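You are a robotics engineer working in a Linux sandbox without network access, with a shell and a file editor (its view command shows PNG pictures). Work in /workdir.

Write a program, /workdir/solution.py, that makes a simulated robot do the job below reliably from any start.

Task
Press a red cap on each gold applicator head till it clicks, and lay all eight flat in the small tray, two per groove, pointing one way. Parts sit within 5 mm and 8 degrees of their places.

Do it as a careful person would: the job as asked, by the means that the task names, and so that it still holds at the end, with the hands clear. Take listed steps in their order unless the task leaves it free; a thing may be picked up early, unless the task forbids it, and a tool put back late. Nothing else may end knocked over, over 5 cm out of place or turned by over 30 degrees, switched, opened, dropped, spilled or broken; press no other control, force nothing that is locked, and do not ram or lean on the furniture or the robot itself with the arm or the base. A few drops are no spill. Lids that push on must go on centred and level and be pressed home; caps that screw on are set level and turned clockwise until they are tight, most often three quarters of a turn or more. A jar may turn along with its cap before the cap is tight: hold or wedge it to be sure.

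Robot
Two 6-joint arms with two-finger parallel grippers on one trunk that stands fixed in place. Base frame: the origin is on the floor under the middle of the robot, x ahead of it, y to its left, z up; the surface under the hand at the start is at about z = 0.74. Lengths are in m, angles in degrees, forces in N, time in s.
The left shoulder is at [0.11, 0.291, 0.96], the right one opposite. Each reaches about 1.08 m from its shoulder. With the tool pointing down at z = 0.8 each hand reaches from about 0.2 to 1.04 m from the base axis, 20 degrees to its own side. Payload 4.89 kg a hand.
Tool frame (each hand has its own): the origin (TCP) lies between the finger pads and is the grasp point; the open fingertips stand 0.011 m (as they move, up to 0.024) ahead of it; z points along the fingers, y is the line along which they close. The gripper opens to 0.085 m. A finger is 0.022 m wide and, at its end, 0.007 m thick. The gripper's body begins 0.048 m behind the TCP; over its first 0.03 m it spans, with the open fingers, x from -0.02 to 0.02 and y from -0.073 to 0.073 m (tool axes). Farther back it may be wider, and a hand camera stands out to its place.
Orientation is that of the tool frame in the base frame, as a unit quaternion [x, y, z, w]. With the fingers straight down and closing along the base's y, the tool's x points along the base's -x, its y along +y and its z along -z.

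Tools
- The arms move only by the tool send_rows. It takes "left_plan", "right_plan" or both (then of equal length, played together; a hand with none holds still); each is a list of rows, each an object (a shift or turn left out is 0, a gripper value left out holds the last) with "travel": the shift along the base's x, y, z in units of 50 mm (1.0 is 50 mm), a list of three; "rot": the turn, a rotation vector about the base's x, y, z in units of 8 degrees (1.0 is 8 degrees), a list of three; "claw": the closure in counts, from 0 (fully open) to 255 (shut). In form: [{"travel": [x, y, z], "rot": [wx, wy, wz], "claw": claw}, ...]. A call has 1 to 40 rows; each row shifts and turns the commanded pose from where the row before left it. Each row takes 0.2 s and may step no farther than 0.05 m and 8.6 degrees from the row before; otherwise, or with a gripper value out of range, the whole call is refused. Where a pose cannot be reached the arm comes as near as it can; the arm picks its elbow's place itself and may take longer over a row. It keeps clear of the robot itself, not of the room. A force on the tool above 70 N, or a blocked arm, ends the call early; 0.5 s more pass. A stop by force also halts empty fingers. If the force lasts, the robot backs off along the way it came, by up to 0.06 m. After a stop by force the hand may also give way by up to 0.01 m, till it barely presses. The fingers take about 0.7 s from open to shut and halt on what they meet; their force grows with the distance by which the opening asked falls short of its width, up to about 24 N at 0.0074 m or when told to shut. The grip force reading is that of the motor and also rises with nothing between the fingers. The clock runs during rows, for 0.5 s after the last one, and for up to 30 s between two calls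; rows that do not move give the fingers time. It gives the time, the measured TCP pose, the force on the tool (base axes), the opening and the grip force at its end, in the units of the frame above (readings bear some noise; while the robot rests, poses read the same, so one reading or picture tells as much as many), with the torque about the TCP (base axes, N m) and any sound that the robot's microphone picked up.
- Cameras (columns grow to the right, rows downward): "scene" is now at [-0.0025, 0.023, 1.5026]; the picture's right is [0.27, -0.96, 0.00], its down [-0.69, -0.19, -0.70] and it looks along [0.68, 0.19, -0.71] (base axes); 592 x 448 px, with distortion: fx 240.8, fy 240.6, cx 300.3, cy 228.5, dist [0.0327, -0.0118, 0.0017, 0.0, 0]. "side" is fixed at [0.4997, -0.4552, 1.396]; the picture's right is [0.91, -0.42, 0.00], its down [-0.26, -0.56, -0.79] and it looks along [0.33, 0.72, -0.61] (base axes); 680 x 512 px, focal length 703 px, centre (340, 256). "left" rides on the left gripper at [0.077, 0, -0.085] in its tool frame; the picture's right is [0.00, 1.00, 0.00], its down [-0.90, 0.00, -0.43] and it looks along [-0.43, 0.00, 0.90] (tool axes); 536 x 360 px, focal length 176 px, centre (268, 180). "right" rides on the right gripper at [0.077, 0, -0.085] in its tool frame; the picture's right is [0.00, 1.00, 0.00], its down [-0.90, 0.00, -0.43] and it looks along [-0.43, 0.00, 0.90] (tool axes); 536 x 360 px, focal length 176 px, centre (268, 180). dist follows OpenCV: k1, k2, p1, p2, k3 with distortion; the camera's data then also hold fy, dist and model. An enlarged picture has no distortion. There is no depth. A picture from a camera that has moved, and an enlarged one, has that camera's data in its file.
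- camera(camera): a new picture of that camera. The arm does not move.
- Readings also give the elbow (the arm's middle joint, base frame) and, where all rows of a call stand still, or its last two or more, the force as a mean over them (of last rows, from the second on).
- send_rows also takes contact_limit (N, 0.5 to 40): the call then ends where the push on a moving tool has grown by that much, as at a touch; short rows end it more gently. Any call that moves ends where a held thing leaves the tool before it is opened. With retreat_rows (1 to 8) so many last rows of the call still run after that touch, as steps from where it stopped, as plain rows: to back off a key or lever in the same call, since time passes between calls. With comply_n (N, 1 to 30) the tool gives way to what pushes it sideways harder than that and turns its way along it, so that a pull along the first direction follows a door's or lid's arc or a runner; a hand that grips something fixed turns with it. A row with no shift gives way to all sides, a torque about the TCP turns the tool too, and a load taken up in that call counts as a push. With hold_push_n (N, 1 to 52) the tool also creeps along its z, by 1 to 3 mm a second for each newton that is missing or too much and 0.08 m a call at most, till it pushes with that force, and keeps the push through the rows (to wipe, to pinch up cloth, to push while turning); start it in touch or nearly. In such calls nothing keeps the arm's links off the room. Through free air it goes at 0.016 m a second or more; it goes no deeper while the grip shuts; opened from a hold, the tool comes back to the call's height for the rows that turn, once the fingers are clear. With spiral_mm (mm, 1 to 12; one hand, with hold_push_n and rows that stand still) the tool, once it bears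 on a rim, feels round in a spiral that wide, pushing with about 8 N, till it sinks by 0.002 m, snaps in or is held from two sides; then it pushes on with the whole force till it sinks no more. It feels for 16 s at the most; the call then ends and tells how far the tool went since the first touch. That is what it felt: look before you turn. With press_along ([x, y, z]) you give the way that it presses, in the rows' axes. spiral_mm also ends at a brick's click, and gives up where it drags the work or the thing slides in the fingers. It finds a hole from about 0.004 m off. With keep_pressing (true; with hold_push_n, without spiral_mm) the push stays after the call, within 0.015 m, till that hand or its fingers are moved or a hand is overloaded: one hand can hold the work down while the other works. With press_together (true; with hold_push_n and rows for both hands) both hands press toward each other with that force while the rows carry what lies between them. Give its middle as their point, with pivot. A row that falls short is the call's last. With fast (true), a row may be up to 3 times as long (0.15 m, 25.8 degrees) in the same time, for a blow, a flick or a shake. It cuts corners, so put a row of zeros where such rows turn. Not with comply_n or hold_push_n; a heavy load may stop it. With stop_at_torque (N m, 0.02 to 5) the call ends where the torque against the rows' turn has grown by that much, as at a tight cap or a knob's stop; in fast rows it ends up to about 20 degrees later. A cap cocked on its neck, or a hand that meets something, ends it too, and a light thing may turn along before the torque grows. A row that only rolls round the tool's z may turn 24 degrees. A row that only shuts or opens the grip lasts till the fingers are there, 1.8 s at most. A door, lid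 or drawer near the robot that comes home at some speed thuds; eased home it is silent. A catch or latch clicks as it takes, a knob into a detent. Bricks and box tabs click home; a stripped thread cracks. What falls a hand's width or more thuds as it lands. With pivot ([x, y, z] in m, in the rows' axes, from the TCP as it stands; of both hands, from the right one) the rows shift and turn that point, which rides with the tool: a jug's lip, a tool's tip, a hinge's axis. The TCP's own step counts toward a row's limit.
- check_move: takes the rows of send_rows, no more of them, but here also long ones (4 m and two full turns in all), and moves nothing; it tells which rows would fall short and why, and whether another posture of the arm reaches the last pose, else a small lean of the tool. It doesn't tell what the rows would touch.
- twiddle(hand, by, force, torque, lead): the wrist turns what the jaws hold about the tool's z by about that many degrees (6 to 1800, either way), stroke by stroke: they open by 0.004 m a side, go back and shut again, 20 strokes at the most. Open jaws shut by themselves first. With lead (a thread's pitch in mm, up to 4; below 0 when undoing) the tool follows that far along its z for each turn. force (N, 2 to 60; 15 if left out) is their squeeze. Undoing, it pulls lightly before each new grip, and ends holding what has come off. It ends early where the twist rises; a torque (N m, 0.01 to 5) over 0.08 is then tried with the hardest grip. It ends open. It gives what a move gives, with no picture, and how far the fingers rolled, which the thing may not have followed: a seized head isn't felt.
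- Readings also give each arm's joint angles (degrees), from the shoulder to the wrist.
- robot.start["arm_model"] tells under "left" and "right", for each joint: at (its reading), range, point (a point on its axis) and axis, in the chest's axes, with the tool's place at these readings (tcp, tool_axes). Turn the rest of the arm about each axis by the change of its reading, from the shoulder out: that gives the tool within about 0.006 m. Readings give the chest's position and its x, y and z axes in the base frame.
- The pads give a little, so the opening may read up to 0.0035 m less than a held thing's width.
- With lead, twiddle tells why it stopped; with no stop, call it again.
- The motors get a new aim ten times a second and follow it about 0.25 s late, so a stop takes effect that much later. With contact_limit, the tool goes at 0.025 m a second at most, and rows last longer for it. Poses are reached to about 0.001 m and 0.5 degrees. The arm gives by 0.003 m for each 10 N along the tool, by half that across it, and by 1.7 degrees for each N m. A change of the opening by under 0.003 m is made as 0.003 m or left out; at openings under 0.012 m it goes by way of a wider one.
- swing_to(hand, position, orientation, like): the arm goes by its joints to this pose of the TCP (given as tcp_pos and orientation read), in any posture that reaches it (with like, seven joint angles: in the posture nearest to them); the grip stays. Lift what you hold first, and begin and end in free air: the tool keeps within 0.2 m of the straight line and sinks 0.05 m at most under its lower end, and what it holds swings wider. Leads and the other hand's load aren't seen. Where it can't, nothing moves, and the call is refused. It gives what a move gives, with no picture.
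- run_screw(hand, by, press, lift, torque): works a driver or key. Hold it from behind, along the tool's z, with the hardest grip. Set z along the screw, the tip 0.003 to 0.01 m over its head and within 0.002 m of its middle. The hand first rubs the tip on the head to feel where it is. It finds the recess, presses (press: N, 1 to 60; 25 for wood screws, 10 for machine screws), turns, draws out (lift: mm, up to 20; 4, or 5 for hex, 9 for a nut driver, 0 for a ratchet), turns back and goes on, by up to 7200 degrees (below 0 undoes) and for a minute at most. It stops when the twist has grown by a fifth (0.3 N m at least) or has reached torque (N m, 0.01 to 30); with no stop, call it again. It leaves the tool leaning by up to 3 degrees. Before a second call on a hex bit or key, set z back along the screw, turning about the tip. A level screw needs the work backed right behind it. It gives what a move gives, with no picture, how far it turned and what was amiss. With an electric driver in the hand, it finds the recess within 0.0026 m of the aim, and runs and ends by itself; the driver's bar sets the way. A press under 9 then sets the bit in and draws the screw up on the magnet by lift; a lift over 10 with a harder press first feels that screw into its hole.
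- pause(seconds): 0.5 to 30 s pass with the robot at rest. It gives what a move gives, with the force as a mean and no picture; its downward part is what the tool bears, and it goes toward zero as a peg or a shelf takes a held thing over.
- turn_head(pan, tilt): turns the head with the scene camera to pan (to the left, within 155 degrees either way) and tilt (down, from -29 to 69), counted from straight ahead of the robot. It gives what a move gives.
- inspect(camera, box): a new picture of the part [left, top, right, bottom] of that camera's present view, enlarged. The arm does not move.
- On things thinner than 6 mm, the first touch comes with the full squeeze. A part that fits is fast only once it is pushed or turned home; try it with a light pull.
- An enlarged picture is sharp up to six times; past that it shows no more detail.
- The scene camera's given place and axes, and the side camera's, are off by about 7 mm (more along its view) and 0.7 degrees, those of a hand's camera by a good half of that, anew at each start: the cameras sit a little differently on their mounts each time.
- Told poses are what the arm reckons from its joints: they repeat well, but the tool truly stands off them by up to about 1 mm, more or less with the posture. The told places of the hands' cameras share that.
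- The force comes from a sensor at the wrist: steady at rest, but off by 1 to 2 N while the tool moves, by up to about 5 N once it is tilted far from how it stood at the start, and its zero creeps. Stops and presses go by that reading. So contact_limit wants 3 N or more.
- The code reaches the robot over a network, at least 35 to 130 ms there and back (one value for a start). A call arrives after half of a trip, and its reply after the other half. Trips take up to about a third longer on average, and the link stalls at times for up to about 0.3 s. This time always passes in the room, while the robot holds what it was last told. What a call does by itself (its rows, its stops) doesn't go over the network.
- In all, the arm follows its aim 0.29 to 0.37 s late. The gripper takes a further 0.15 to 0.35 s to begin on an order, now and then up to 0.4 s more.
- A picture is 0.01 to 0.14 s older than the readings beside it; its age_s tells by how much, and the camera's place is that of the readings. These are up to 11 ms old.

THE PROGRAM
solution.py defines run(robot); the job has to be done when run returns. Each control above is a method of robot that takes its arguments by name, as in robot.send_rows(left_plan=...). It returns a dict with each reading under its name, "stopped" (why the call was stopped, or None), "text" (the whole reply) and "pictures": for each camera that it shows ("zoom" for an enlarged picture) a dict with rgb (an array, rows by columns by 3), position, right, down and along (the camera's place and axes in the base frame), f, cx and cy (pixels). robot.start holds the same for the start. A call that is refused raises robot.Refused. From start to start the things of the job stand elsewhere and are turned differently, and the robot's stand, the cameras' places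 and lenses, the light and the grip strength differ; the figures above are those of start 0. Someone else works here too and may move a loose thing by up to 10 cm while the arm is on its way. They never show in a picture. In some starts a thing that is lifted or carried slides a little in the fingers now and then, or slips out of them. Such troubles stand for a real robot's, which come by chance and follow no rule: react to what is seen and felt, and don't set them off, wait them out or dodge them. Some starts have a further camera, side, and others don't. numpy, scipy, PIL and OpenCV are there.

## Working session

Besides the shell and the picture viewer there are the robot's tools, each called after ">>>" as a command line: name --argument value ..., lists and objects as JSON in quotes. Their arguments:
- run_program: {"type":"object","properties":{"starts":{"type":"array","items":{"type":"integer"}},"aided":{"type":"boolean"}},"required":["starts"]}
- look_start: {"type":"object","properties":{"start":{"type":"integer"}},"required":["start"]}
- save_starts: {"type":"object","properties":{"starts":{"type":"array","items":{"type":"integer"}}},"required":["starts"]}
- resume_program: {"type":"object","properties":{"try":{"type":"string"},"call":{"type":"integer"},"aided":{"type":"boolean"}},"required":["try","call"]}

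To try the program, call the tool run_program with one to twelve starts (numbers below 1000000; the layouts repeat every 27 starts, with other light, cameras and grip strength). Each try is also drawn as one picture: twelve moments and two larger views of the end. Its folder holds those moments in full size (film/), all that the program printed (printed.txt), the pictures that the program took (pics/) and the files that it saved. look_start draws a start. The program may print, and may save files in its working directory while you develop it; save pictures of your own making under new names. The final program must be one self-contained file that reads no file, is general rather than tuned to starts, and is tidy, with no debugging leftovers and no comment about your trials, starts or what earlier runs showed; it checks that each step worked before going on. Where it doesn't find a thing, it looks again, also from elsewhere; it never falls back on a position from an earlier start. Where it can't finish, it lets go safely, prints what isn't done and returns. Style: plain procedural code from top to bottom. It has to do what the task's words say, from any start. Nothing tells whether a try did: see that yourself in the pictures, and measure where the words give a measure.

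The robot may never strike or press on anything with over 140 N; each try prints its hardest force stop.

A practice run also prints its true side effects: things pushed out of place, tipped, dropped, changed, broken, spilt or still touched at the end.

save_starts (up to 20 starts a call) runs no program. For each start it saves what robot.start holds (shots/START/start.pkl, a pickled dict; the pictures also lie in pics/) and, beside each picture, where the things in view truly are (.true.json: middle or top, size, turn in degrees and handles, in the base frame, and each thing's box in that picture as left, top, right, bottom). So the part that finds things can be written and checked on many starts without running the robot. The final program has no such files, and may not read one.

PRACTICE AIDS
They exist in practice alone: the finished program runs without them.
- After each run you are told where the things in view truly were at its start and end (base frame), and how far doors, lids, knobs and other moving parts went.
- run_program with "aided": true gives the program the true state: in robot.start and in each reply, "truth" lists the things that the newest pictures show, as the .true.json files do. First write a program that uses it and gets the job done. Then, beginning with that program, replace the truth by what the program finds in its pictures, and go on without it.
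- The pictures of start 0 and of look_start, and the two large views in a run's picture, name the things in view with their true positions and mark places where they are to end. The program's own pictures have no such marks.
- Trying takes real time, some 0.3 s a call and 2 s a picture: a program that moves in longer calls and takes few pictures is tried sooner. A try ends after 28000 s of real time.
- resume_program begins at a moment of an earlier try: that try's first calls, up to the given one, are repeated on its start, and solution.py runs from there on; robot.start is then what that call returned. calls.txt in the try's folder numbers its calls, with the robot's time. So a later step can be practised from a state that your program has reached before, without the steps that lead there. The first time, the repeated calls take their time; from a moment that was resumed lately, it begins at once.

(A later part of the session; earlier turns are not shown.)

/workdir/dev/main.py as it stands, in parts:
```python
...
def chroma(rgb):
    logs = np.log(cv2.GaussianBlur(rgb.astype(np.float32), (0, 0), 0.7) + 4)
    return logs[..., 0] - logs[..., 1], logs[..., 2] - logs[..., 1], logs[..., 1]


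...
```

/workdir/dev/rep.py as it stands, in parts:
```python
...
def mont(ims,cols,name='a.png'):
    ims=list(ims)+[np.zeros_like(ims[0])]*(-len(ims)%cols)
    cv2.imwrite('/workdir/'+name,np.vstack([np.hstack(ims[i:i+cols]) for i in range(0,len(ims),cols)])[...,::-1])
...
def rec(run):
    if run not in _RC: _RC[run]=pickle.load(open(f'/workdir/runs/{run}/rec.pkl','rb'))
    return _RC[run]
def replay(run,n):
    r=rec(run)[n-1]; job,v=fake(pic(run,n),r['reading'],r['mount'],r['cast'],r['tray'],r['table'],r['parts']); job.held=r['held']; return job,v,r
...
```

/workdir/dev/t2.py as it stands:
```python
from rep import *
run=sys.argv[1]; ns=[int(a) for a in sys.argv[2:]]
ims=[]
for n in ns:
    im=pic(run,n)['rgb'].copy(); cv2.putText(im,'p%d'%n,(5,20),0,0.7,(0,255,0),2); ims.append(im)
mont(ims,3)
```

>>> run_program --starts '[200,201,202,203,204,205,206,207,208,209]' --aided true

```text
start 200: the program ran to its end; ended at 1009 s after 505 calls; force stops 0; side effects: none; picture: runs/013_start200/film.png
truly, at the start (base frame, m): small grooved tray middle [0.446, 0.18, 0.747], turned -90.0 degrees; gold applicator head middle [0.399, 0.375, 0.747], turned -110.0 degrees; gold applicator head middle [0.283, 0.298, 0.747], turned 42.0 degrees; gold applicator head middle [0.293, 0.067, 0.747], turned -26.0 degrees; gold applicator head middle [0.283, 0.175, 0.747], turned -26.0 degrees; gold applicator head middle [0.631, 0.208, 0.747], turned 17.0 degrees; gold applicator head middle [0.616, 0.34, 0.747], turned -32.0 degrees; gold applicator head middle [0.409, 0.3, 0.747], turned -159.0 degrees; gold applicator head middle [0.403, 0.051, 0.747], turned -57.0 degrees; red cap middle [0.527, 0.207, 0.752], turned 0.0 degrees; red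 cap middle [0.527, 0.153, 0.752], turned 0.0 degrees; red cap middle [0.473, 0.208, 0.752], turned 0.0 degrees; red cap middle [0.473, 0.15, 0.752], turned 0.0 degrees; red cap middle [0.419, 0.209, 0.752], turned 0.0 degrees; red cap middle [0.419, 0.152, 0.752], turned 0.0 degrees; red cap middle [0.365, 0.207, 0.752], turned 0.0 degrees
truly, at the end (base frame, m): small grooved tray middle [0.446, 0.176, 0.747], turned -90.0 degrees; gold applicator head middle [0.419, 0.205, 0.752], turned 0.0 degrees; gold applicator head middle [0.365, 0.151, 0.752], turned 0.0 degrees; gold applicator head middle [0.473, 0.152, 0.752], turned 0.0 degrees; gold applicator head middle [0.419, 0.153, 0.752], turned 0.0 degrees; gold applicator head middle [0.364, 0.204, 0.753], turned 0.0 degrees; gold applicator head middle [0.527, 0.206, 0.752], turned 0.0 degrees; gold applicator head middle [0.473, 0.206, 0.752], turned 0.0 degrees; gold applicator head middle [0.527, 0.153, 0.752], turned 0.0 degrees; red cap middle [0.527, 0.198, 0.752], turned -180.0 degrees; red cap middle [0.527, 0.145, 0.752], turned 0.0 degrees; red cap middle [0.473, 0.199, 0.752], turned 0.0 degrees; red cap middle [0.473, 0.145, 0.752], turned 0.0 degrees; red cap middle [0.419, 0.198, 0.752], turned 0.0 degrees; red cap middle [0.419, 0.146, 0.752], turned 0.0 degrees; red cap middle [0.364, 0.197, 0.753], turned 0.0 degrees
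Hitch: the part slipped out of the fingers
Hitch: the part slipped out of the fingers
Hitch: the part slipped out of the fingers
Hitch: a head cannot be reached
Hitch: the part slipped out of the fingers
All eight heads are capped and lie in the tray.

start 201: the program ran to its end; ended at 1024 s after 470 calls; force stops 0; side effects: none; picture: runs/013_start201/film.png
truly, at the start (base frame, m): small grooved tray middle [0.725, 0.172, 0.747], turned -92.0 degrees; gold applicator head middle [0.719, 0.481, 0.747], turned -104.0 degrees; gold applicator head middle [0.713, 0.329, 0.747], turned 161.0 degrees; gold applicator head middle [0.676, 0.401, 0.747], turned -2.0 degrees; gold applicator head middle [0.633, 0.326, 0.747], turned -10.0 degrees; gold applicator head middle [0.845, 0.013, 0.747], turned -89.0 degrees; gold applicator head middle [0.689, 0.018, 0.747], turned -144.0 degrees; gold applicator head middle [0.753, 0.033, 0.747], turned -178.0 degrees; gold applicator head middle [0.896, 0.242, 0.747], turned -120.0 degrees; red cap middle [0.807, 0.197, 0.752], turned -2.0 degrees; red cap middle [0.805, 0.143, 0.752], turned -2.0 degrees; red cap middle [0.753, 0.199, 0.752], turned -2.0 degrees; red cap middle [0.751, 0.141, 0.752], turned -2.0 degrees; red cap middle [0.699, 0.201, 0.752], turned -2.0 degrees; red cap middle [0.697, 0.145, 0.752], turned -2.0 degrees; red cap middle [0.645, 0.201, 0.752], turned -2.0 degrees
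truly, at the end (base frame, m): small grooved tray middle [0.724, 0.168, 0.747], turned -92.0 degrees; gold applicator head middle [0.644, 0.2, 0.752], turned -2.0 degrees; gold applicator head middle [0.805, 0.142, 0.752], turned -2.0 degrees; gold applicator head middle [0.698, 0.199, 0.752], turned -2.0 degrees; gold applicator head middle [0.752, 0.196, 0.752], turned -2.0 degrees; gold applicator head middle [0.697, 0.146, 0.752], turned -2.0 degrees; gold applicator head middle [0.643, 0.147, 0.752], turned -2.0 degrees; gold applicator head middle [0.751, 0.143, 0.752], turned -2.0 degrees; gold applicator head middle [0.806, 0.195, 0.752], turned -2.0 degrees; red cap middle [0.806, 0.187, 0.752], turned -2.0 degrees; red cap middle [0.805, 0.135, 0.752], turned -2.0 degrees; red cap middle [0.752, 0.189, 0.752], turned -2.0 degrees; red cap middle [0.751, 0.136, 0.752], turned -2.0 degrees; red cap middle [0.698, 0.192, 0.752], turned -2.0 degrees; red cap middle [0.697, 0.139, 0.752], turned -2.0 degrees; red cap middle [0.644, 0.193, 0.752], turned -2.0 degrees
Hitch: the part slipped out of the fingers
Hitch: the tray is not where it was
Hitch: the part slipped out of the fingers
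Hitch: a pair is not where it was
Hitch: the part slipped out of the fingers
All eight heads are capped and lie in the tray.

start 202: the program ran to its end; ended at 635 s after 487 calls; force stops 0; side effects: none; picture: runs/013_start202/film.png
truly, at the start (base frame, m): small grooved tray middle [0.796, 0.28, 0.747], turned -90.0 degrees; gold applicator head middle [0.632, 0.28, 0.747], turned -141.0 degrees; gold applicator head middle [0.739, 0.486, 0.747], turned 111.0 degrees; gold applicator head middle [0.642, 0.507, 0.747], turned -79.0 degrees; gold applicator head middle [0.742, 0.403, 0.747], turned 168.0 degrees; gold applicator head middle [0.65, 0.437, 0.747], turned 132.0 degrees; gold applicator head middle [0.816, 0.137, 0.747], turned -117.0 degrees; gold applicator head middle [0.934, 0.17, 0.747], turned -139.0 degrees; gold applicator head middle [0.959, 0.243, 0.747], turned 160.0 degrees; red cap middle [0.877, 0.307, 0.752], turned 0.0 degrees; red cap middle [0.877, 0.253, 0.752], turned 0.0 degrees; red cap middle [0.823, 0.308, 0.752], turned 0.0 degrees; red cap middle [0.823, 0.25, 0.752], turned 0.0 degrees; red cap middle [0.769, 0.309, 0.752], turned 0.0 degrees; red cap middle [0.769, 0.252, 0.752], turned 0.0 degrees; red cap middle [0.715, 0.307, 0.752], turned 0.0 degrees
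truly, at the end (base frame, m): small grooved tray middle [0.796, 0.28, 0.747], turned -90.0 degrees; gold applicator head middle [0.632, 0.28, 0.747], turned -141.0 degrees; gold applicator head middle [0.739, 0.486, 0.747], turned 111.0 degrees; gold applicator head middle [0.642, 0.507, 0.747], turned -79.0 degrees; gold applicator head middle [0.742, 0.403, 0.747], turned 168.0 degrees; gold applicator head middle [0.65, 0.437, 0.747], turned 132.0 degrees; gold applicator head middle [0.816, 0.137, 0.747], turned -117.0 degrees; gold applicator head middle [0.934, 0.17, 0.747], turned -139.0 degrees; gold applicator head middle [0.959, 0.243, 0.747], turned 160.0 degrees; red cap middle [0.877, 0.307, 0.752], turned 0.0 degrees; red cap middle [0.877, 0.253, 0.752], turned 0.0 degrees; red cap middle [0.823, 0.308, 0.752], turned 0.0 degrees; red cap middle [0.823, 0.25, 0.752], turned 0.0 degrees; red cap middle [0.769, 0.309, 0.752], turned 0.0 degrees; red cap middle [0.769, 0.252, 0.752], turned 0.0 degrees; red cap middle [0.715, 0.307, 0.752], turned 0.0 degrees
Hitch: the tray did not show in enough views
Hitch: the tray was not found
Hitch: the tray was not found
Hitch: the tray did not show in enough views
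Hitch: the tray was not found
Hitch: the tray was not found
Hitch: the tray was not found
Hitch: the tray did not show in enough views
Hitch: the tray was not found
Hitch: the tray was not found
Hitch: the tray was not found
Hitch: the tray did not show in enough views
Hitch: the tray was not found
Hitch: the tray was not found
Hitch: the tray did not show in enough views
Hitch: the tray was not found
Hitch: the tray was not found
Hitch: the tray did not show in enough views
Hitch: the tray did not show in enough views
Hitch: the tray was not found
Hitch: the tray did not show in enough views
Hitch: the tray was not found
Hitch: the tray did not show in enough views
Hitch: the tray was not found
Hitch: the tray was not found
Hitch: the tray was not found
Hitch: the tray was not found
Hitch: the tray was not found
Hitch: the tray did not show in enough views
Hitch: the tray was not found
Hitch: the tray did not show in enough views
Hitch: the tray was not found
Hitch: the tray was not found
Hitch: the tray was not found
Hitch: the tray was not found
Hitch: the tray was not found
Hitch: the tray did not show in enough views
Hitch: the tray was not found
Hitch: the tray did not show in enough views
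Hitch: the tray was not found
Not done: 8 of the 8 capped heads are not in their places in the tray.

start 203: the program ran to its end; ended at 957 s after 451 calls; force stops 0; side effects: none; picture: runs/013_start203/film.png
truly, at the start (base frame, m): small grooved tray middle [0.605, 0.266, 0.747], turned -84.0 degrees; gold applicator head middle [0.703, 0.502, 0.747], turned 115.0 degrees; gold applicator head middle [0.607, 0.088, 0.747], turned 151.0 degrees; gold applicator head middle [0.773, 0.342, 0.747], turned -61.0 degrees; gold applicator head middle [0.512, 0.129, 0.747], turned 128.0 degrees; gold applicator head middle [0.686, 0.407, 0.747], turned 44.0 degrees; gold applicator head middle [0.582, 0.434, 0.747], turned 13.0 degrees; gold applicator head middle [0.831, 0.253, 0.747], turned -151.0 degrees; gold applicator head middle [0.77, 0.105, 0.747], turned -155.0 degrees; red cap middle [0.683, 0.302, 0.752], turned 6.0 degrees; red cap middle [0.689, 0.248, 0.752], turned 6.0 degrees; red cap middle [0.629, 0.297, 0.752], turned 6.0 degrees; red cap middle [0.635, 0.239, 0.752], turned 6.0 degrees; red cap middle [0.575, 0.292, 0.752], turned 6.0 degrees; red cap middle [0.581, 0.236, 0.752], turned 6.0 degrees; red cap middle [0.522, 0.284, 0.752], turned 6.0 degrees
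truly, at the end (base frame, m): small grooved tray middle [0.605, 0.27, 0.747], turned -84.0 degrees; gold applicator head middle [0.575, 0.296, 0.752], turned 6.0 degrees; gold applicator head middle [0.58, 0.244, 0.752], turned 6.0 degrees; gold applicator head middle [0.521, 0.29, 0.752], turned 6.0 degrees; gold applicator head middle [0.527, 0.237, 0.752], turned 6.0 degrees; gold applicator head middle [0.682, 0.308, 0.752], turned 6.0 degrees; gold applicator head middle [0.628, 0.301, 0.752], turned 6.0 degrees; gold applicator head middle [0.634, 0.249, 0.752], turned 6.0 degrees; gold applicator head middle [0.688, 0.256, 0.752], turned 6.0 degrees; red cap middle [0.683, 0.301, 0.752], turned 6.0 degrees; red cap middle [0.689, 0.248, 0.752], turned 6.0 degrees; red cap middle [0.629, 0.294, 0.752], turned 6.0 degrees; red cap middle [0.635, 0.242, 0.752], turned 6.0 degrees; red cap middle [0.575, 0.289, 0.752], turned 6.0 degrees; red cap middle [0.581, 0.237, 0.752], turned -174.0 degrees; red cap middle [0.522, 0.283, 0.752], turned 6.0 degrees
Hitch: the part slipped out of the fingers
Hitch: the part slipped out of the fingers
Hitch: moving things aside has not helped
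Hitch: the part slipped out of the fingers
Hitch: the part slipped out of the fingers
All eight heads are capped and lie in the tray.

start 204: the program ran to its end; ended at 1140 s after 553 calls; force stops 0; side effects: none; picture: runs/013_start204/film.png
truly, at the start (base frame, m): small grooved tray middle [0.709, 0.186, 0.747], turned -87.0 degrees; gold applicator head middle [0.619, 0.337, 0.747], turned 104.0 degrees; gold applicator head middle [0.808, 0.024, 0.747], turned 61.0 degrees; gold applicator head middle [0.637, 0.457, 0.747], turned 174.0 degrees; gold applicator head middle [0.544, 0.074, 0.747], turned -162.0 degrees; gold applicator head middle [0.837, 0.362, 0.747], turned -52.0 degrees; gold applicator head middle [0.87, 0.177, 0.747], turned 75.0 degrees; gold applicator head middle [0.548, 0.289, 0.747], turned -75.0 degrees; gold applicator head middle [0.552, 0.162, 0.747], turned -21.0 degrees; red cap middle [0.788, 0.218, 0.752], turned 3.0 degrees; red cap middle [0.792, 0.164, 0.752], turned 3.0 degrees; red cap middle [0.735, 0.215, 0.752], turned 3.0 degrees; red cap middle [0.738, 0.158, 0.752], turned 3.0 degrees; red cap middle [0.681, 0.213, 0.752], turned 3.0 degrees; red cap middle [0.684, 0.157, 0.752], turned 3.0 degrees; red cap middle [0.627, 0.208, 0.752], turned 3.0 degrees
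truly, at the end (base frame, m): small grooved tray middle [0.709, 0.186, 0.747], turned -87.0 degrees; gold applicator head middle [0.734, 0.215, 0.752], turned 3.0 degrees; gold applicator head middle [0.791, 0.168, 0.752], turned 3.0 degrees; gold applicator head middle [0.626, 0.211, 0.752], turned 3.0 degrees; gold applicator head middle [0.683, 0.16, 0.753], turned 3.0 degrees; gold applicator head middle [0.788, 0.219, 0.752], turned 3.0 degrees; gold applicator head middle [0.737, 0.163, 0.752], turned 3.0 degrees; gold applicator head middle [0.68, 0.213, 0.752], turned 3.0 degrees; gold applicator head middle [0.629, 0.157, 0.752], turned 3.0 degrees; red cap middle [0.789, 0.212, 0.752], turned 3.0 degrees; red cap middle [0.791, 0.161, 0.752], turned 3.0 degrees; red cap middle [0.735, 0.207, 0.752], turned 3.0 degrees; red cap middle [0.738, 0.156, 0.752], turned 3.0 degrees; red cap middle [0.681, 0.206, 0.752], turned 3.0 degrees; red cap middle [0.683, 0.153, 0.753], turned 3.0 degrees; red cap middle [0.627, 0.203, 0.752], turned 3.0 degrees
Hitch: a head cannot be reached
Hitch: the part slipped out of the fingers
Hitch: a pair is not where it was
Hitch: the head did not come down on the table
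Hitch: the part slipped out of the fingers
Hitch: a cap is not where it was
Hitch: the part slipped out of the fingers
Hitch: moving things aside has not helped
Hitch: the part slipped out of the fingers
All eight heads are capped and lie in the tray.

start 205: the program ran to its end; ended at 1243 s after 565 calls; force stops 0; side effects: none; picture: runs/013_start205/film.png
truly, at the start (base frame, m): small grooved tray middle [0.696, 0.18, 0.747], turned -90.0 degrees; gold applicator head middle [0.58, 0.053, 0.747], turned 5.0 degrees; gold applicator head middle [0.821, 0.049, 0.747], turned 175.0 degrees; gold applicator head middle [0.749, 0.382, 0.747], turned -82.0 degrees; gold applicator head middle [0.551, -0.037, 0.747], turned -127.0 degrees; gold applicator head middle [0.511, 0.203, 0.747], turned -147.0 degrees; gold applicator head middle [0.857, 0.235, 0.747], turned 75.0 degrees; gold applicator head middle [0.642, 0.328, 0.747], turned 148.0 degrees; gold applicator head middle [0.748, 0.0, 0.747], turned 50.0 degrees; red cap middle [0.777, 0.207, 0.752], turned 0.0 degrees; red cap middle [0.777, 0.153, 0.752], turned 0.0 degrees; red cap middle [0.723, 0.208, 0.752], turned 0.0 degrees; red cap middle [0.723, 0.15, 0.752], turned 0.0 degrees; red cap middle [0.669, 0.209, 0.752], turned 0.0 degrees; red cap middle [0.669, 0.152, 0.752], turned 0.0 degrees; red cap middle [0.615, 0.207, 0.752], turned 0.0 degrees
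truly, at the end (base frame, m): small grooved tray middle [0.696, 0.184, 0.747], turned -90.0 degrees; gold applicator head middle [0.669, 0.161, 0.752], turned 0.0 degrees; gold applicator head middle [0.615, 0.214, 0.752], turned 0.0 degrees; gold applicator head middle [0.777, 0.161, 0.752], turned 0.0 degrees; gold applicator head middle [0.615, 0.16, 0.752], turned 0.0 degrees; gold applicator head middle [0.723, 0.214, 0.752], turned 0.0 degrees; gold applicator head middle [0.669, 0.215, 0.752], turned 180.0 degrees; gold applicator head middle [0.777, 0.215, 0.752], turned 0.0 degrees; gold applicator head middle [0.723, 0.161, 0.752], turned 0.0 degrees; red cap middle [0.777, 0.208, 0.752], turned 0.0 degrees; red cap middle [0.777, 0.154, 0.752], turned 0.0 degrees; red cap middle [0.723, 0.207, 0.752], turned 0.0 degrees; red cap middle [0.723, 0.154, 0.752], turned 0.0 degrees; red cap middle [0.669, 0.207, 0.752], turned 0.0 degrees; red cap middle [0.669, 0.154, 0.752], turned 0.0 degrees; red cap middle [0.615, 0.206, 0.752], turned 0.0 degrees
Hitch: a cap is not where it was
Hitch: a pair cannot be reached
Hitch: the part slipped out of the fingers
Hitch: moving things aside has not helped
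Hitch: the part slipped out of the fingers
Hitch: a cap is not where it was
Hitch: the part slipped out of the fingers
Hitch: the part slipped out of the fingers
Hitch: moving things aside has not helped
Hitch: the part slipped out of the fingers
All eight heads are capped and lie in the tray.

start 206: the program ran to its end; ended at 1072 s after 521 calls; force stops 0; side effects: none; picture: runs/013_start206/film.png
truly, at the start (base frame, m): small grooved tray middle [0.846, 0.18, 0.747], turned -90.0 degrees; gold applicator head middle [0.688, 0.347, 0.747], turned -93.0 degrees; gold applicator head middle [0.815, 0.053, 0.747], turned 10.0 degrees; gold applicator head middle [0.694, 0.071, 0.747], turned -118.0 degrees; gold applicator head middle [0.687, 0.157, 0.747], turned 100.0 degrees; gold applicator head middle [0.79, 0.324, 0.747], turned 134.0 degrees; gold applicator head middle [0.955, 0.017, 0.747], turned 98.0 degrees; gold applicator head middle [1.006, 0.176, 0.747], turned -64.0 degrees; gold applicator head middle [1.014, 0.325, 0.747], turned 111.0 degrees; red cap middle [0.927, 0.207, 0.752], turned 0.0 degrees; red cap middle [0.927, 0.153, 0.752], turned 0.0 degrees; red cap middle [0.873, 0.208, 0.752], turned 0.0 degrees; red cap middle [0.873, 0.15, 0.752], turned 0.0 degrees; red cap middle [0.819, 0.209, 0.752], turned 0.0 degrees; red cap middle [0.819, 0.152, 0.752], turned 0.0 degrees; red cap middle [0.765, 0.207, 0.752], turned 0.0 degrees
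truly, at the end (base frame, m): small grooved tray middle [0.846, 0.178, 0.747], turned -90.0 degrees; gold applicator head middle [0.927, 0.209, 0.752], turned 0.0 degrees; gold applicator head middle [0.873, 0.154, 0.752], turned 0.0 degrees; gold applicator head middle [0.819, 0.154, 0.752], turned 0.0 degrees; gold applicator head middle [0.765, 0.209, 0.752], turned 0.0 degrees; gold applicator head middle [0.819, 0.207, 0.752], turned 0.0 degrees; gold applicator head middle [0.765, 0.155, 0.753], turned 0.0 degrees; gold applicator head middle [0.873, 0.207, 0.752], turned 0.0 degrees; gold applicator head middle [0.927, 0.154, 0.752], turned 0.0 degrees; red cap middle [0.927, 0.202, 0.752], turned 0.0 degrees; red cap middle [0.927, 0.147, 0.752], turned 0.0 degrees; red cap middle [0.873, 0.2, 0.752], turned 0.0 degrees; red cap middle [0.873, 0.147, 0.752], turned 0.0 degrees; red cap middle [0.819, 0.2, 0.752], turned 0.0 degrees; red cap middle [0.819, 0.147, 0.752], turned 0.0 degrees; red cap middle [0.765, 0.201, 0.752], turned 0.0 degrees
Hitch: the part slipped out of the fingers
Hitch: the part slipped out of the fingers
Hitch: the part slipped out of the fingers
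Hitch: the tray is not where it was
Hitch: a pair is not where it was
Hitch: a pair cannot be reached
Hitch: the part slipped out of the fingers
All eight heads are capped and lie in the tray.

start 207: the program ran to its end; ended at 629 s after 287 calls; force stops 0; side effects: none; picture: runs/013_start207/film.png
truly, at the start (base frame, m): small grooved tray middle [0.755, 0.162, 0.747], turned -92.0 degrees; gold applicator head middle [0.909, 0.149, 0.747], turned 164.0 degrees; gold applicator head middle [0.686, 0.028, 0.747], turned 92.0 degrees; gold applicator head middle [0.752, 0.388, 0.747], turned 90.0 degrees; gold applicator head middle [0.62, 0.026, 0.747], turned 63.0 degrees; gold applicator head middle [0.825, 0.289, 0.747], turned 80.0 degrees; gold applicator head middle [0.828, 0.012, 0.747], turned -19.0 degrees; gold applicator head middle [0.754, 0.316, 0.747], turned -126.0 degrees; gold applicator head middle [0.751, 0.031, 0.747], turned -4.0 degrees; red cap middle [0.837, 0.186, 0.752], turned -2.0 degrees; red cap middle [0.835, 0.132, 0.752], turned -2.0 degrees; red cap middle [0.783, 0.189, 0.752], turned -2.0 degrees; red cap middle [0.781, 0.131, 0.752], turned -2.0 degrees; red cap middle [0.729, 0.191, 0.752], turned -2.0 degrees; red cap middle [0.727, 0.135, 0.752], turned -2.0 degrees; red cap middle [0.675, 0.191, 0.752], turned -2.0 degrees
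truly, at the end (base frame, m): small grooved tray middle [0.755, 0.163, 0.747], turned -92.0 degrees; gold applicator head middle [0.909, 0.149, 0.747], turned 164.0 degrees; gold applicator head middle [0.686, 0.028, 0.747], turned 92.0 degrees; gold applicator head middle [0.752, 0.388, 0.747], turned 90.0 degrees; gold applicator head middle [0.62, 0.026, 0.747], turned 63.0 degrees; gold applicator head middle [0.837, 0.192, 0.752], turned -2.0 degrees; gold applicator head middle [0.781, 0.138, 0.752], turned -2.0 degrees; gold applicator head middle [0.716, 0.298, 0.747], turned -168.0 degrees; gold applicator head middle [0.835, 0.139, 0.752], turned -1.0 degrees; red cap middle [0.836, 0.185, 0.752], turned -2.0 degrees; red cap middle [0.835, 0.131, 0.752], turned -1.0 degrees; red cap middle [0.641, 0.312, 0.749], turned -41.0 degrees; red cap middle [0.781, 0.131, 0.752], turned -2.0 degrees; red cap middle [0.729, 0.193, 0.752], turned -2.0 degrees; red cap middle [0.727, 0.137, 0.752], turned -2.0 degrees; red cap middle [0.675, 0.192, 0.752], turned -2.0 degrees
Hitch: the tray is not where it was
Hitch: the part slipped out of the fingers
Hitch: moving things aside has not helped
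Hitch: the part slipped out of the fingers
Hitch: there is no room to put a part down
Hitch: there is no room to put a part down
Hitch: there is no room to put a part down
Hitch: there is no room to put a part down
Hitch: there is no room to put a part down
Hitch: there is no room to put a part down
Hitch: there is no room to put a part down
Hitch: there is no room to put a part down
Hitch: there is no room to put a part down
Hitch: there is no room to put a part down
Hitch: there is no room to put a part down
Hitch: there is no room to put a part down
Hitch: there is no room to put a part down
Hitch: there is no room to put a part down
Hitch: there is no room to put a part down
Hitch: there is no room to put a part down
Hitch: there is no room to put a part down
Hitch: there is no room to put a part down
Hitch: there is no room to put a part down
Hitch: there is no room to put a part down
Hitch: there is no room to put a part down
Hitch: there is no room to put a part down
Hitch: there is no room to put a part down
Hitch: there is no room to put a part down
Hitch: there is no room to put a part down
Hitch: there is no room to put a part down
Hitch: there is no room to put a part down
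Hitch: there is no room to put a part down
Hitch: there is no room to put a part down
Hitch: there is no room to put a part down
Hitch: there is no room to put a part down
Hitch: there is no room to put a part down
Hitch: there is no room to put a part down
Hitch: there is no room to put a part down
Hitch: there is no room to put a part down
Hitch: there is no room to put a part down
Not done: 5 of the 8 capped heads are not in their places in the tray.

start 208: the program ran to its end; ended at 1071 s after 515 calls; force stops 0; side effects: none; picture: runs/013_start208/film.png
truly, at the start (base frame, m): small grooved tray middle [0.755, 0.106, 0.747], turned -93.0 degrees; gold applicator head middle [0.861, 0.433, 0.747], turned 62.0 degrees; gold applicator head middle [0.769, -0.009, 0.747], turned -79.0 degrees; gold applicator head middle [0.947, 0.204, 0.747], turned -152.0 degrees; gold applicator head middle [0.781, -0.135, 0.747], turned -161.0 degrees; gold applicator head middle [0.82, 0.248, 0.747], turned -27.0 degrees; gold applicator head middle [0.679, 0.263, 0.747], turned 141.0 degrees; gold applicator head middle [0.937, 0.303, 0.747], turned 109.0 degrees; gold applicator head middle [0.866, -0.074, 0.747], turned -61.0 degrees; red cap middle [0.837, 0.129, 0.752], turned -3.0 degrees; red cap middle [0.835, 0.075, 0.752], turned -3.0 degrees; red cap middle [0.784, 0.132, 0.752], turned -3.0 degrees; red cap middle [0.781, 0.074, 0.752], turned -3.0 degrees; red cap middle [0.73, 0.135, 0.752], turned -3.0 degrees; red cap middle [0.727, 0.079, 0.752], turned -3.0 degrees; red cap middle [0.676, 0.136, 0.752], turned -3.0 degrees
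truly, at the end (base frame, m): small grooved tray middle [0.755, 0.108, 0.747], turned -93.0 degrees; gold applicator head middle [0.676, 0.141, 0.752], turned -3.0 degrees; gold applicator head middle [0.781, 0.083, 0.752], turned 177.0 degrees; gold applicator head middle [0.73, 0.14, 0.752], turned -3.0 degrees; gold applicator head middle [0.727, 0.087, 0.752], turned -3.0 degrees; gold applicator head middle [0.784, 0.137, 0.752], turned -3.0 degrees; gold applicator head middle [0.835, 0.081, 0.752], turned -3.0 degrees; gold applicator head middle [0.838, 0.135, 0.752], turned -3.0 degrees; gold applicator head middle [0.673, 0.089, 0.752], turned -3.0 degrees; red cap middle [0.837, 0.127, 0.752], turned -3.0 degrees; red cap middle [0.835, 0.074, 0.752], turned -3.0 degrees; red cap middle [0.784, 0.13, 0.752], turned -3.0 degrees; red cap middle [0.781, 0.076, 0.752], turned -3.0 degrees; red cap middle [0.73, 0.133, 0.752], turned -3.0 degrees; red cap middle [0.727, 0.079, 0.752], turned -3.0 degrees; red cap middle [0.676, 0.134, 0.752], turned -3.0 degrees
Hitch: a head is not where it was
Hitch: the part slipped out of the fingers
Hitch: the part slipped out of the fingers
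Hitch: moving things aside has not helped
Hitch: the part slipped out of the fingers
Hitch: the part slipped out of the fingers
All eight heads are capped and lie in the tray.

start 209: the program ran to its end; ended at 1071 s after 526 calls; force stops 0; side effects: none; picture: runs/013_start209/film.png
truly, at the start (base frame, m): small grooved tray middle [0.746, 0.18, 0.747], turned -90.0 degrees; gold applicator head middle [0.933, 0.424, 0.747], turned 154.0 degrees; gold applicator head middle [0.904, 0.067, 0.747], turned -98.0 degrees; gold applicator head middle [0.751, 0.035, 0.747], turned -43.0 degrees; gold applicator head middle [0.771, 0.29, 0.747], turned -17.0 degrees; gold applicator head middle [0.923, 0.243, 0.747], turned -111.0 degrees; gold applicator head middle [0.68, 0.34, 0.747], turned 114.0 degrees; gold applicator head middle [0.889, 0.35, 0.747], turned 8.0 degrees; gold applicator head middle [0.67, 0.001, 0.747], turned -17.0 degrees; red cap middle [0.827, 0.207, 0.752], turned 0.0 degrees; red cap middle [0.827, 0.153, 0.752], turned 0.0 degrees; red cap middle [0.773, 0.208, 0.752], turned 0.0 degrees; red cap middle [0.773, 0.15, 0.752], turned 0.0 degrees; red cap middle [0.719, 0.209, 0.752], turned 0.0 degrees; red cap middle [0.719, 0.152, 0.752], turned 0.0 degrees; red cap middle [0.665, 0.207, 0.752], turned 0.0 degrees
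truly, at the end (base frame, m): small grooved tray middle [0.746, 0.177, 0.747], turned -90.0 degrees; gold applicator head middle [0.665, 0.207, 0.752], turned 0.0 degrees; gold applicator head middle [0.827, 0.207, 0.752], turned 0.0 degrees; gold applicator head middle [0.773, 0.154, 0.752], turned 0.0 degrees; gold applicator head middle [0.773, 0.207, 0.752], turned 0.0 degrees; gold applicator head middle [0.665, 0.153, 0.752], turned 0.0 degrees; gold applicator head middle [0.719, 0.206, 0.752], turned 0.0 degrees; gold applicator head middle [0.827, 0.154, 0.752], turned 0.0 degrees; gold applicator head middle [0.719, 0.153, 0.752], turned 0.0 degrees; red cap middle [0.827, 0.147, 0.752], turned 0.0 degrees; red cap middle [0.827, 0.199, 0.752], turned 0.0 degrees; red cap middle [0.773, 0.2, 0.752], turned 0.0 degrees; red cap middle [0.773, 0.147, 0.752], turned 0.0 degrees; red cap middle [0.719, 0.199, 0.752], turned 0.0 degrees; red cap middle [0.719, 0.146, 0.752], turned 0.0 degrees; red cap middle [0.665, 0.199, 0.752], turned 0.0 degrees
Hitch: a cap is not where it was
Hitch: a head cannot be reached
Hitch: the part slipped out of the fingers
Hitch: the fingers met something on the way down
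Hitch: the part slipped out of the fingers
Hitch: the part slipped out of the fingers
Hitch: the part slipped out of the fingers
All eight heads are capped and lie in the tray.
```

```bash
cd /workdir/dev; head -30 ../runs/013_start202/log.txt | cut -c1-200; python3 t2.py 013_start202 1 2 3 4 5 6 7 8 9; python3 -c "
from rep import *
r=rec('013_start202')[0]; print(r['cast'])
for run in sorted(glob.glob('/workdir/runs/01[1-9]_*')):
    n=run.split('/')[-1]; print(n,np.round(rec(n)[0]['cast'],3))
"
```

```text
   8.2 p002 seek tray[1321.9  281.7  740. ] yaw -84.7 up 1.00 out 0.0 err 1.98
  17.5 p002    descend missing 8.2 err [ 0.4 -0.2  8.2] F [-0.2, 0.4, 0.5]
  17.5 p002 table 740.2
  40.5 p010 !! in calibrate : the tray did not show in enough views
  42.1 p010    send None ['left hand out of reach, approached as far as the arm can: row 4 (row 4: joint 3 at its end (1 is at the shoulder); short by 0.028 m and 0.0 degrees)']
  43.1 p011    send None ['left hand out of reach, approached as far as the arm can: row 1 (row 1: joint 3 at its end (1 is at the shoulder); short by 0.019 m and 0.0 degrees)']
  44.2 p012    send None ['left hand out of reach, approached as far as the arm can: row 1 (row 1: joint 3 at its end (1 is at the shoulder); short by 0.011 m and 0.0 degrees)']
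  48.4 p014 !! in seek_tray : the tray was not found
  58.4 p018 !! in seek_tray : the tray was not found
  62.7 p020 seek tray[1325.8  277.7  740.2] yaw -87.5 up 1.00 out 0.0 err 1.99
  71.9 p020    descend missing 8.2 err [-0.1 -0.1  8.2] F [-0.4, 0.8, 0.4]
  71.9 p020 table 740.4
  96.2 p028 !! in calibrate : the tray did not show in enough views
  97.9 p028    send None ['left hand out of reach, approached as far as the arm can: row 4 (row 4: joint 3 at its end (1 is at the shoulder); short by 0.031 m and 0.0 degrees)']
  98.9 p029    send None ['left hand out of reach, approached as far as the arm can: row 1 (row 1: joint 3 at its end (1 is at the shoulder); short by 0.022 m and 0.0 degrees)']
  99.9 p030    send None ['left hand out of reach, approached as far as the arm can: row 1 (row 1: joint 3 at its end (1 is at the shoulder); short by 0.012 m and 0.0 degrees)']
 101.0 p031    send None ['left hand out of reach, approached as far as the arm can: row 1 (row 1: joint 3 at its end (1 is at the shoulder); short by 0.007 m and 0.0 degrees)']
 101.0 p032 !! in seek_tray : the tray was not found
 112.5 p036 !! in seek_tray : the tray was not found
 122.4 p040 !! in seek_tray : the tray was not found
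 126.7 p042 seek tray[1334.7 -422.2  740.4] yaw -83.2 up 1.00 out 0.0 err 1.56
 136.0 p042    descend missing 7.8 err [ 0.4 -0.2  7.8] F [-0.5, -0.3, 0.1]
 136.0 p042 table 740.2
 158.4 p050 !! in calibrate : the tray did not show in enough views
 159.8 p050    send None ['left hand out of reach, approached as far as the arm can: row 2 (row 2: joint 3 at its end (1 is at the shoulder); short by 0.011 m and 0.0 degrees)']
 160.8 p051    send None ['left hand out of reach, approached as far as the arm can: row 1 (row 1: joint 3 at its end (1 is at the shoulder); short by 0.021 m and 0.0 degrees)']
 161.8 p052    send None ['left hand out of reach, approached as far as the arm can: row 1 (row 1: joint 3 at its end (1 is at the shoulder); short by 0.031 m and 0.0 degrees)']
 162.8 p053    send None ['left hand out of reach, approached as far as the arm can: row 1 (row 1: joint 3 at its end (1 is at the shoulder); short by 0.025 m and 0.0 degrees)']
 162.8 p054 !! in seek_tray : the tray was not found
 163.8 p054    send None ['left hand out of reach, approached as far as the arm can: row 1 (row 1: joint 3 at its end (1 is at the shoulder); short by 0.021 m and 0.0 degrees)']
(np.float32(0.028294653), np.float32(-0.020247236))
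011_start28 [-0.01  0.  ]
011_start30 [ 0.03 -0.01]
011_start31 [0. 0.]
011_start33 [-0.02  0.01]
011_start36 [-0.02  0.02]
011_start37 [-0.03  0.06]
011_start39 [ 0.01 -0.  ]
011_start40 [ 0.01 -0.  ]
011_start42 [-0.   -0.01]
011_start43 [ 0.03 -0.01]
011_start44 [-0.01  0.01]
011_start45 [ 0.02 -0.03]
012_start1001 [0.01 0.03]
012_start108 [-0.02  0.02]
012_start113 [0.   0.01]
012_start116 [-0.02  0.02]
012_start122 [0.05 0.  ]
012_start128 [-0.03  0.04]
012_start129 [-0.03  0.04]
012_start131 [ 0.04 -0.04]
012_start132 [ 0.   -0.04]
012_start133 [-0.07  0.03]
012_start5003 [0.02 0.04]
012_start77777 [-0.01  0.05]
013_start200 [0.01 0.04]
013_start201 [-0.01  0.01]
013_start202 [ 0.03 -0.02]
013_start203 [ 0.03 -0.03]
013_start204 [0.02 0.01]
013_start205 [0.02 0.01]
013_start206 [-0.08  0.05]
013_start207 [ 0.05 -0.03]
013_start208 [ 0.03 -0.02]
013_start209 [ 0.06 -0.06]
```

View /workdir/a.png

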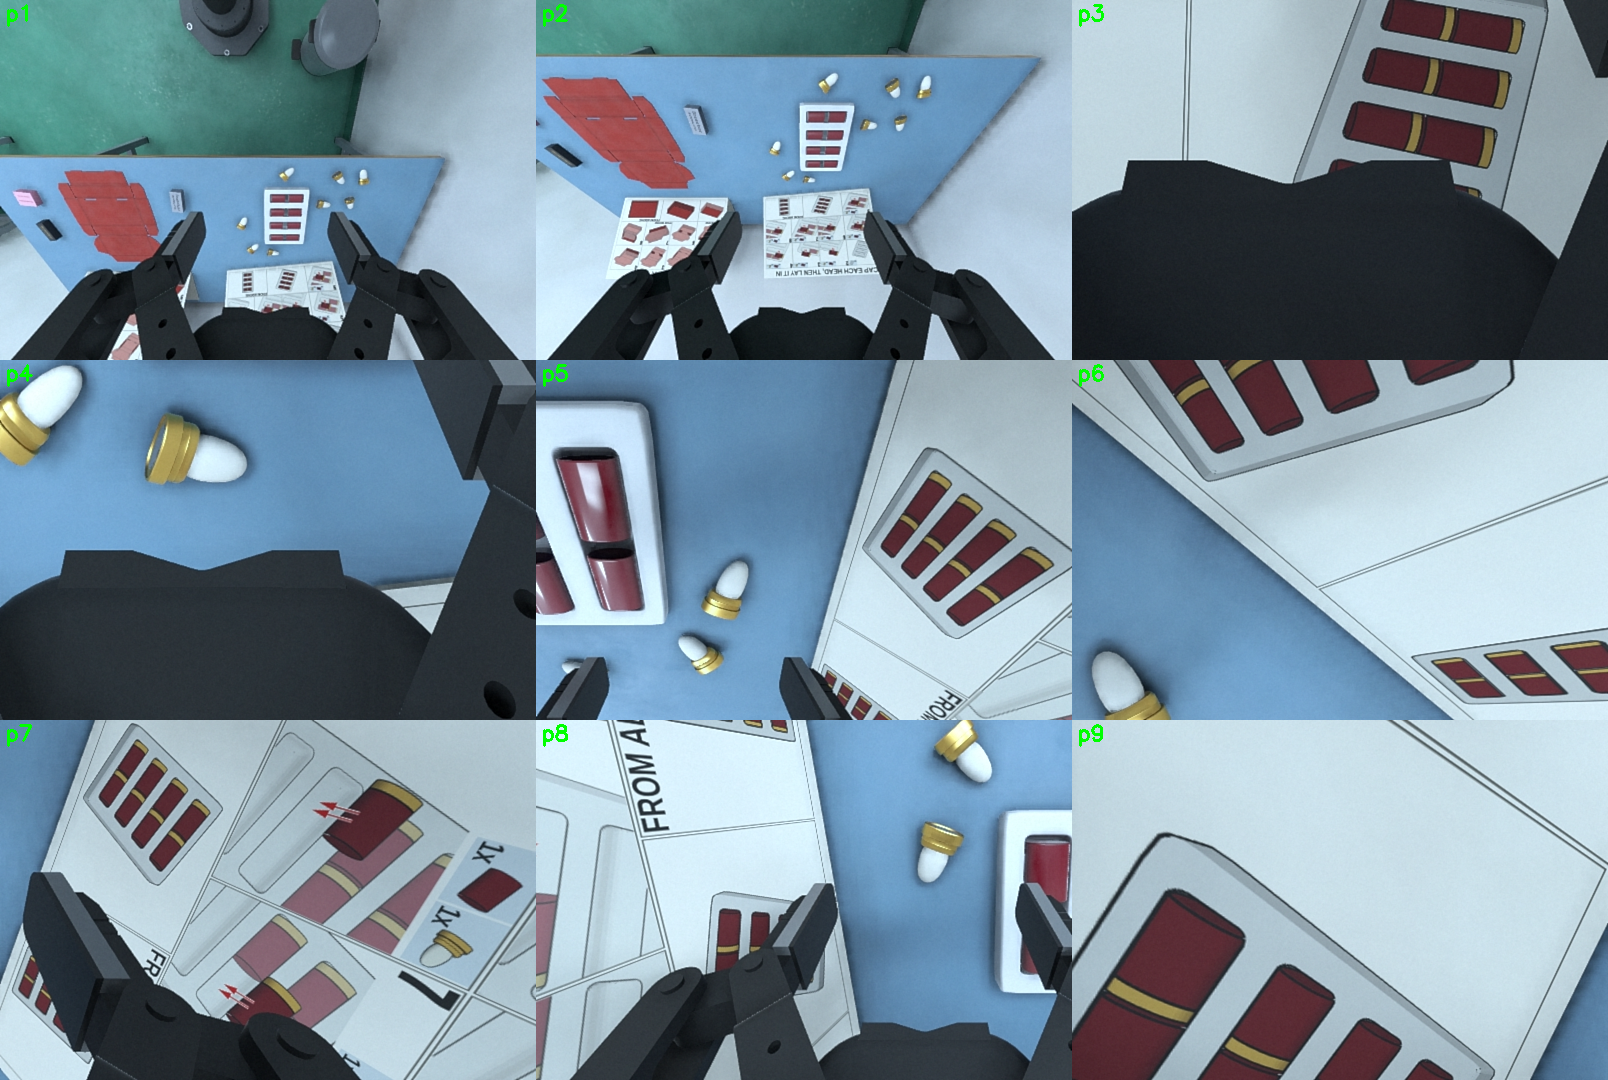

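```bash
cd /workdir/dev; cat > t11.py <<'E'
from rep import *
ims=[]
for run in ['013_start202','013_start206','012_start133','012_start122','013_start209','011_start31']:
    job,v,r=replay(run,1)
    u,w,l=chroma(v.rgb)
    im=v.rgb.copy(); m=np.zeros_like(im); m[v.table]=(0,0,255); m[v.masks['white']]=255; m[v.masks['red']]=(255,0,0); m[v.masks['gold']]=(255,200,0)
    H=np.histogram2d(w[~v.hidden],u[~v.hidden],bins=(360,536),range=((-0.6,0.6),(-1,0.79)))[0]
    H=cv2.GaussianBlur(H,(0,0),1.5); H=(np.log1p(H*5)/np.log1p(H.max()*5)*255).astype('u1')[::-1]
    H=np.dstack([H]*3).copy()
    def P(a,b): return int((a+1)/1.79*536),int(360-(b+0.6)/1.2*360)
    cv2.circle(H,P(0,0),3,(0,255,0),-1); cv2.circle(H,P(r['cast'][0]-0.215,r['cast'][1]+0.135),3,(255,0,0),-1)
    ims+=[im,m,H]
mont(ims,3)
E
python3 t11.py; python3 -c "
import cv2; a=cv2.imread('/workdir/a.png'); cv2.imwrite('/workdir/a.png',cv2.resize(a,None,fx=0.7,fy=0.7,interpolation=cv2.INTER_AREA))"
```

```text
(no output)
```

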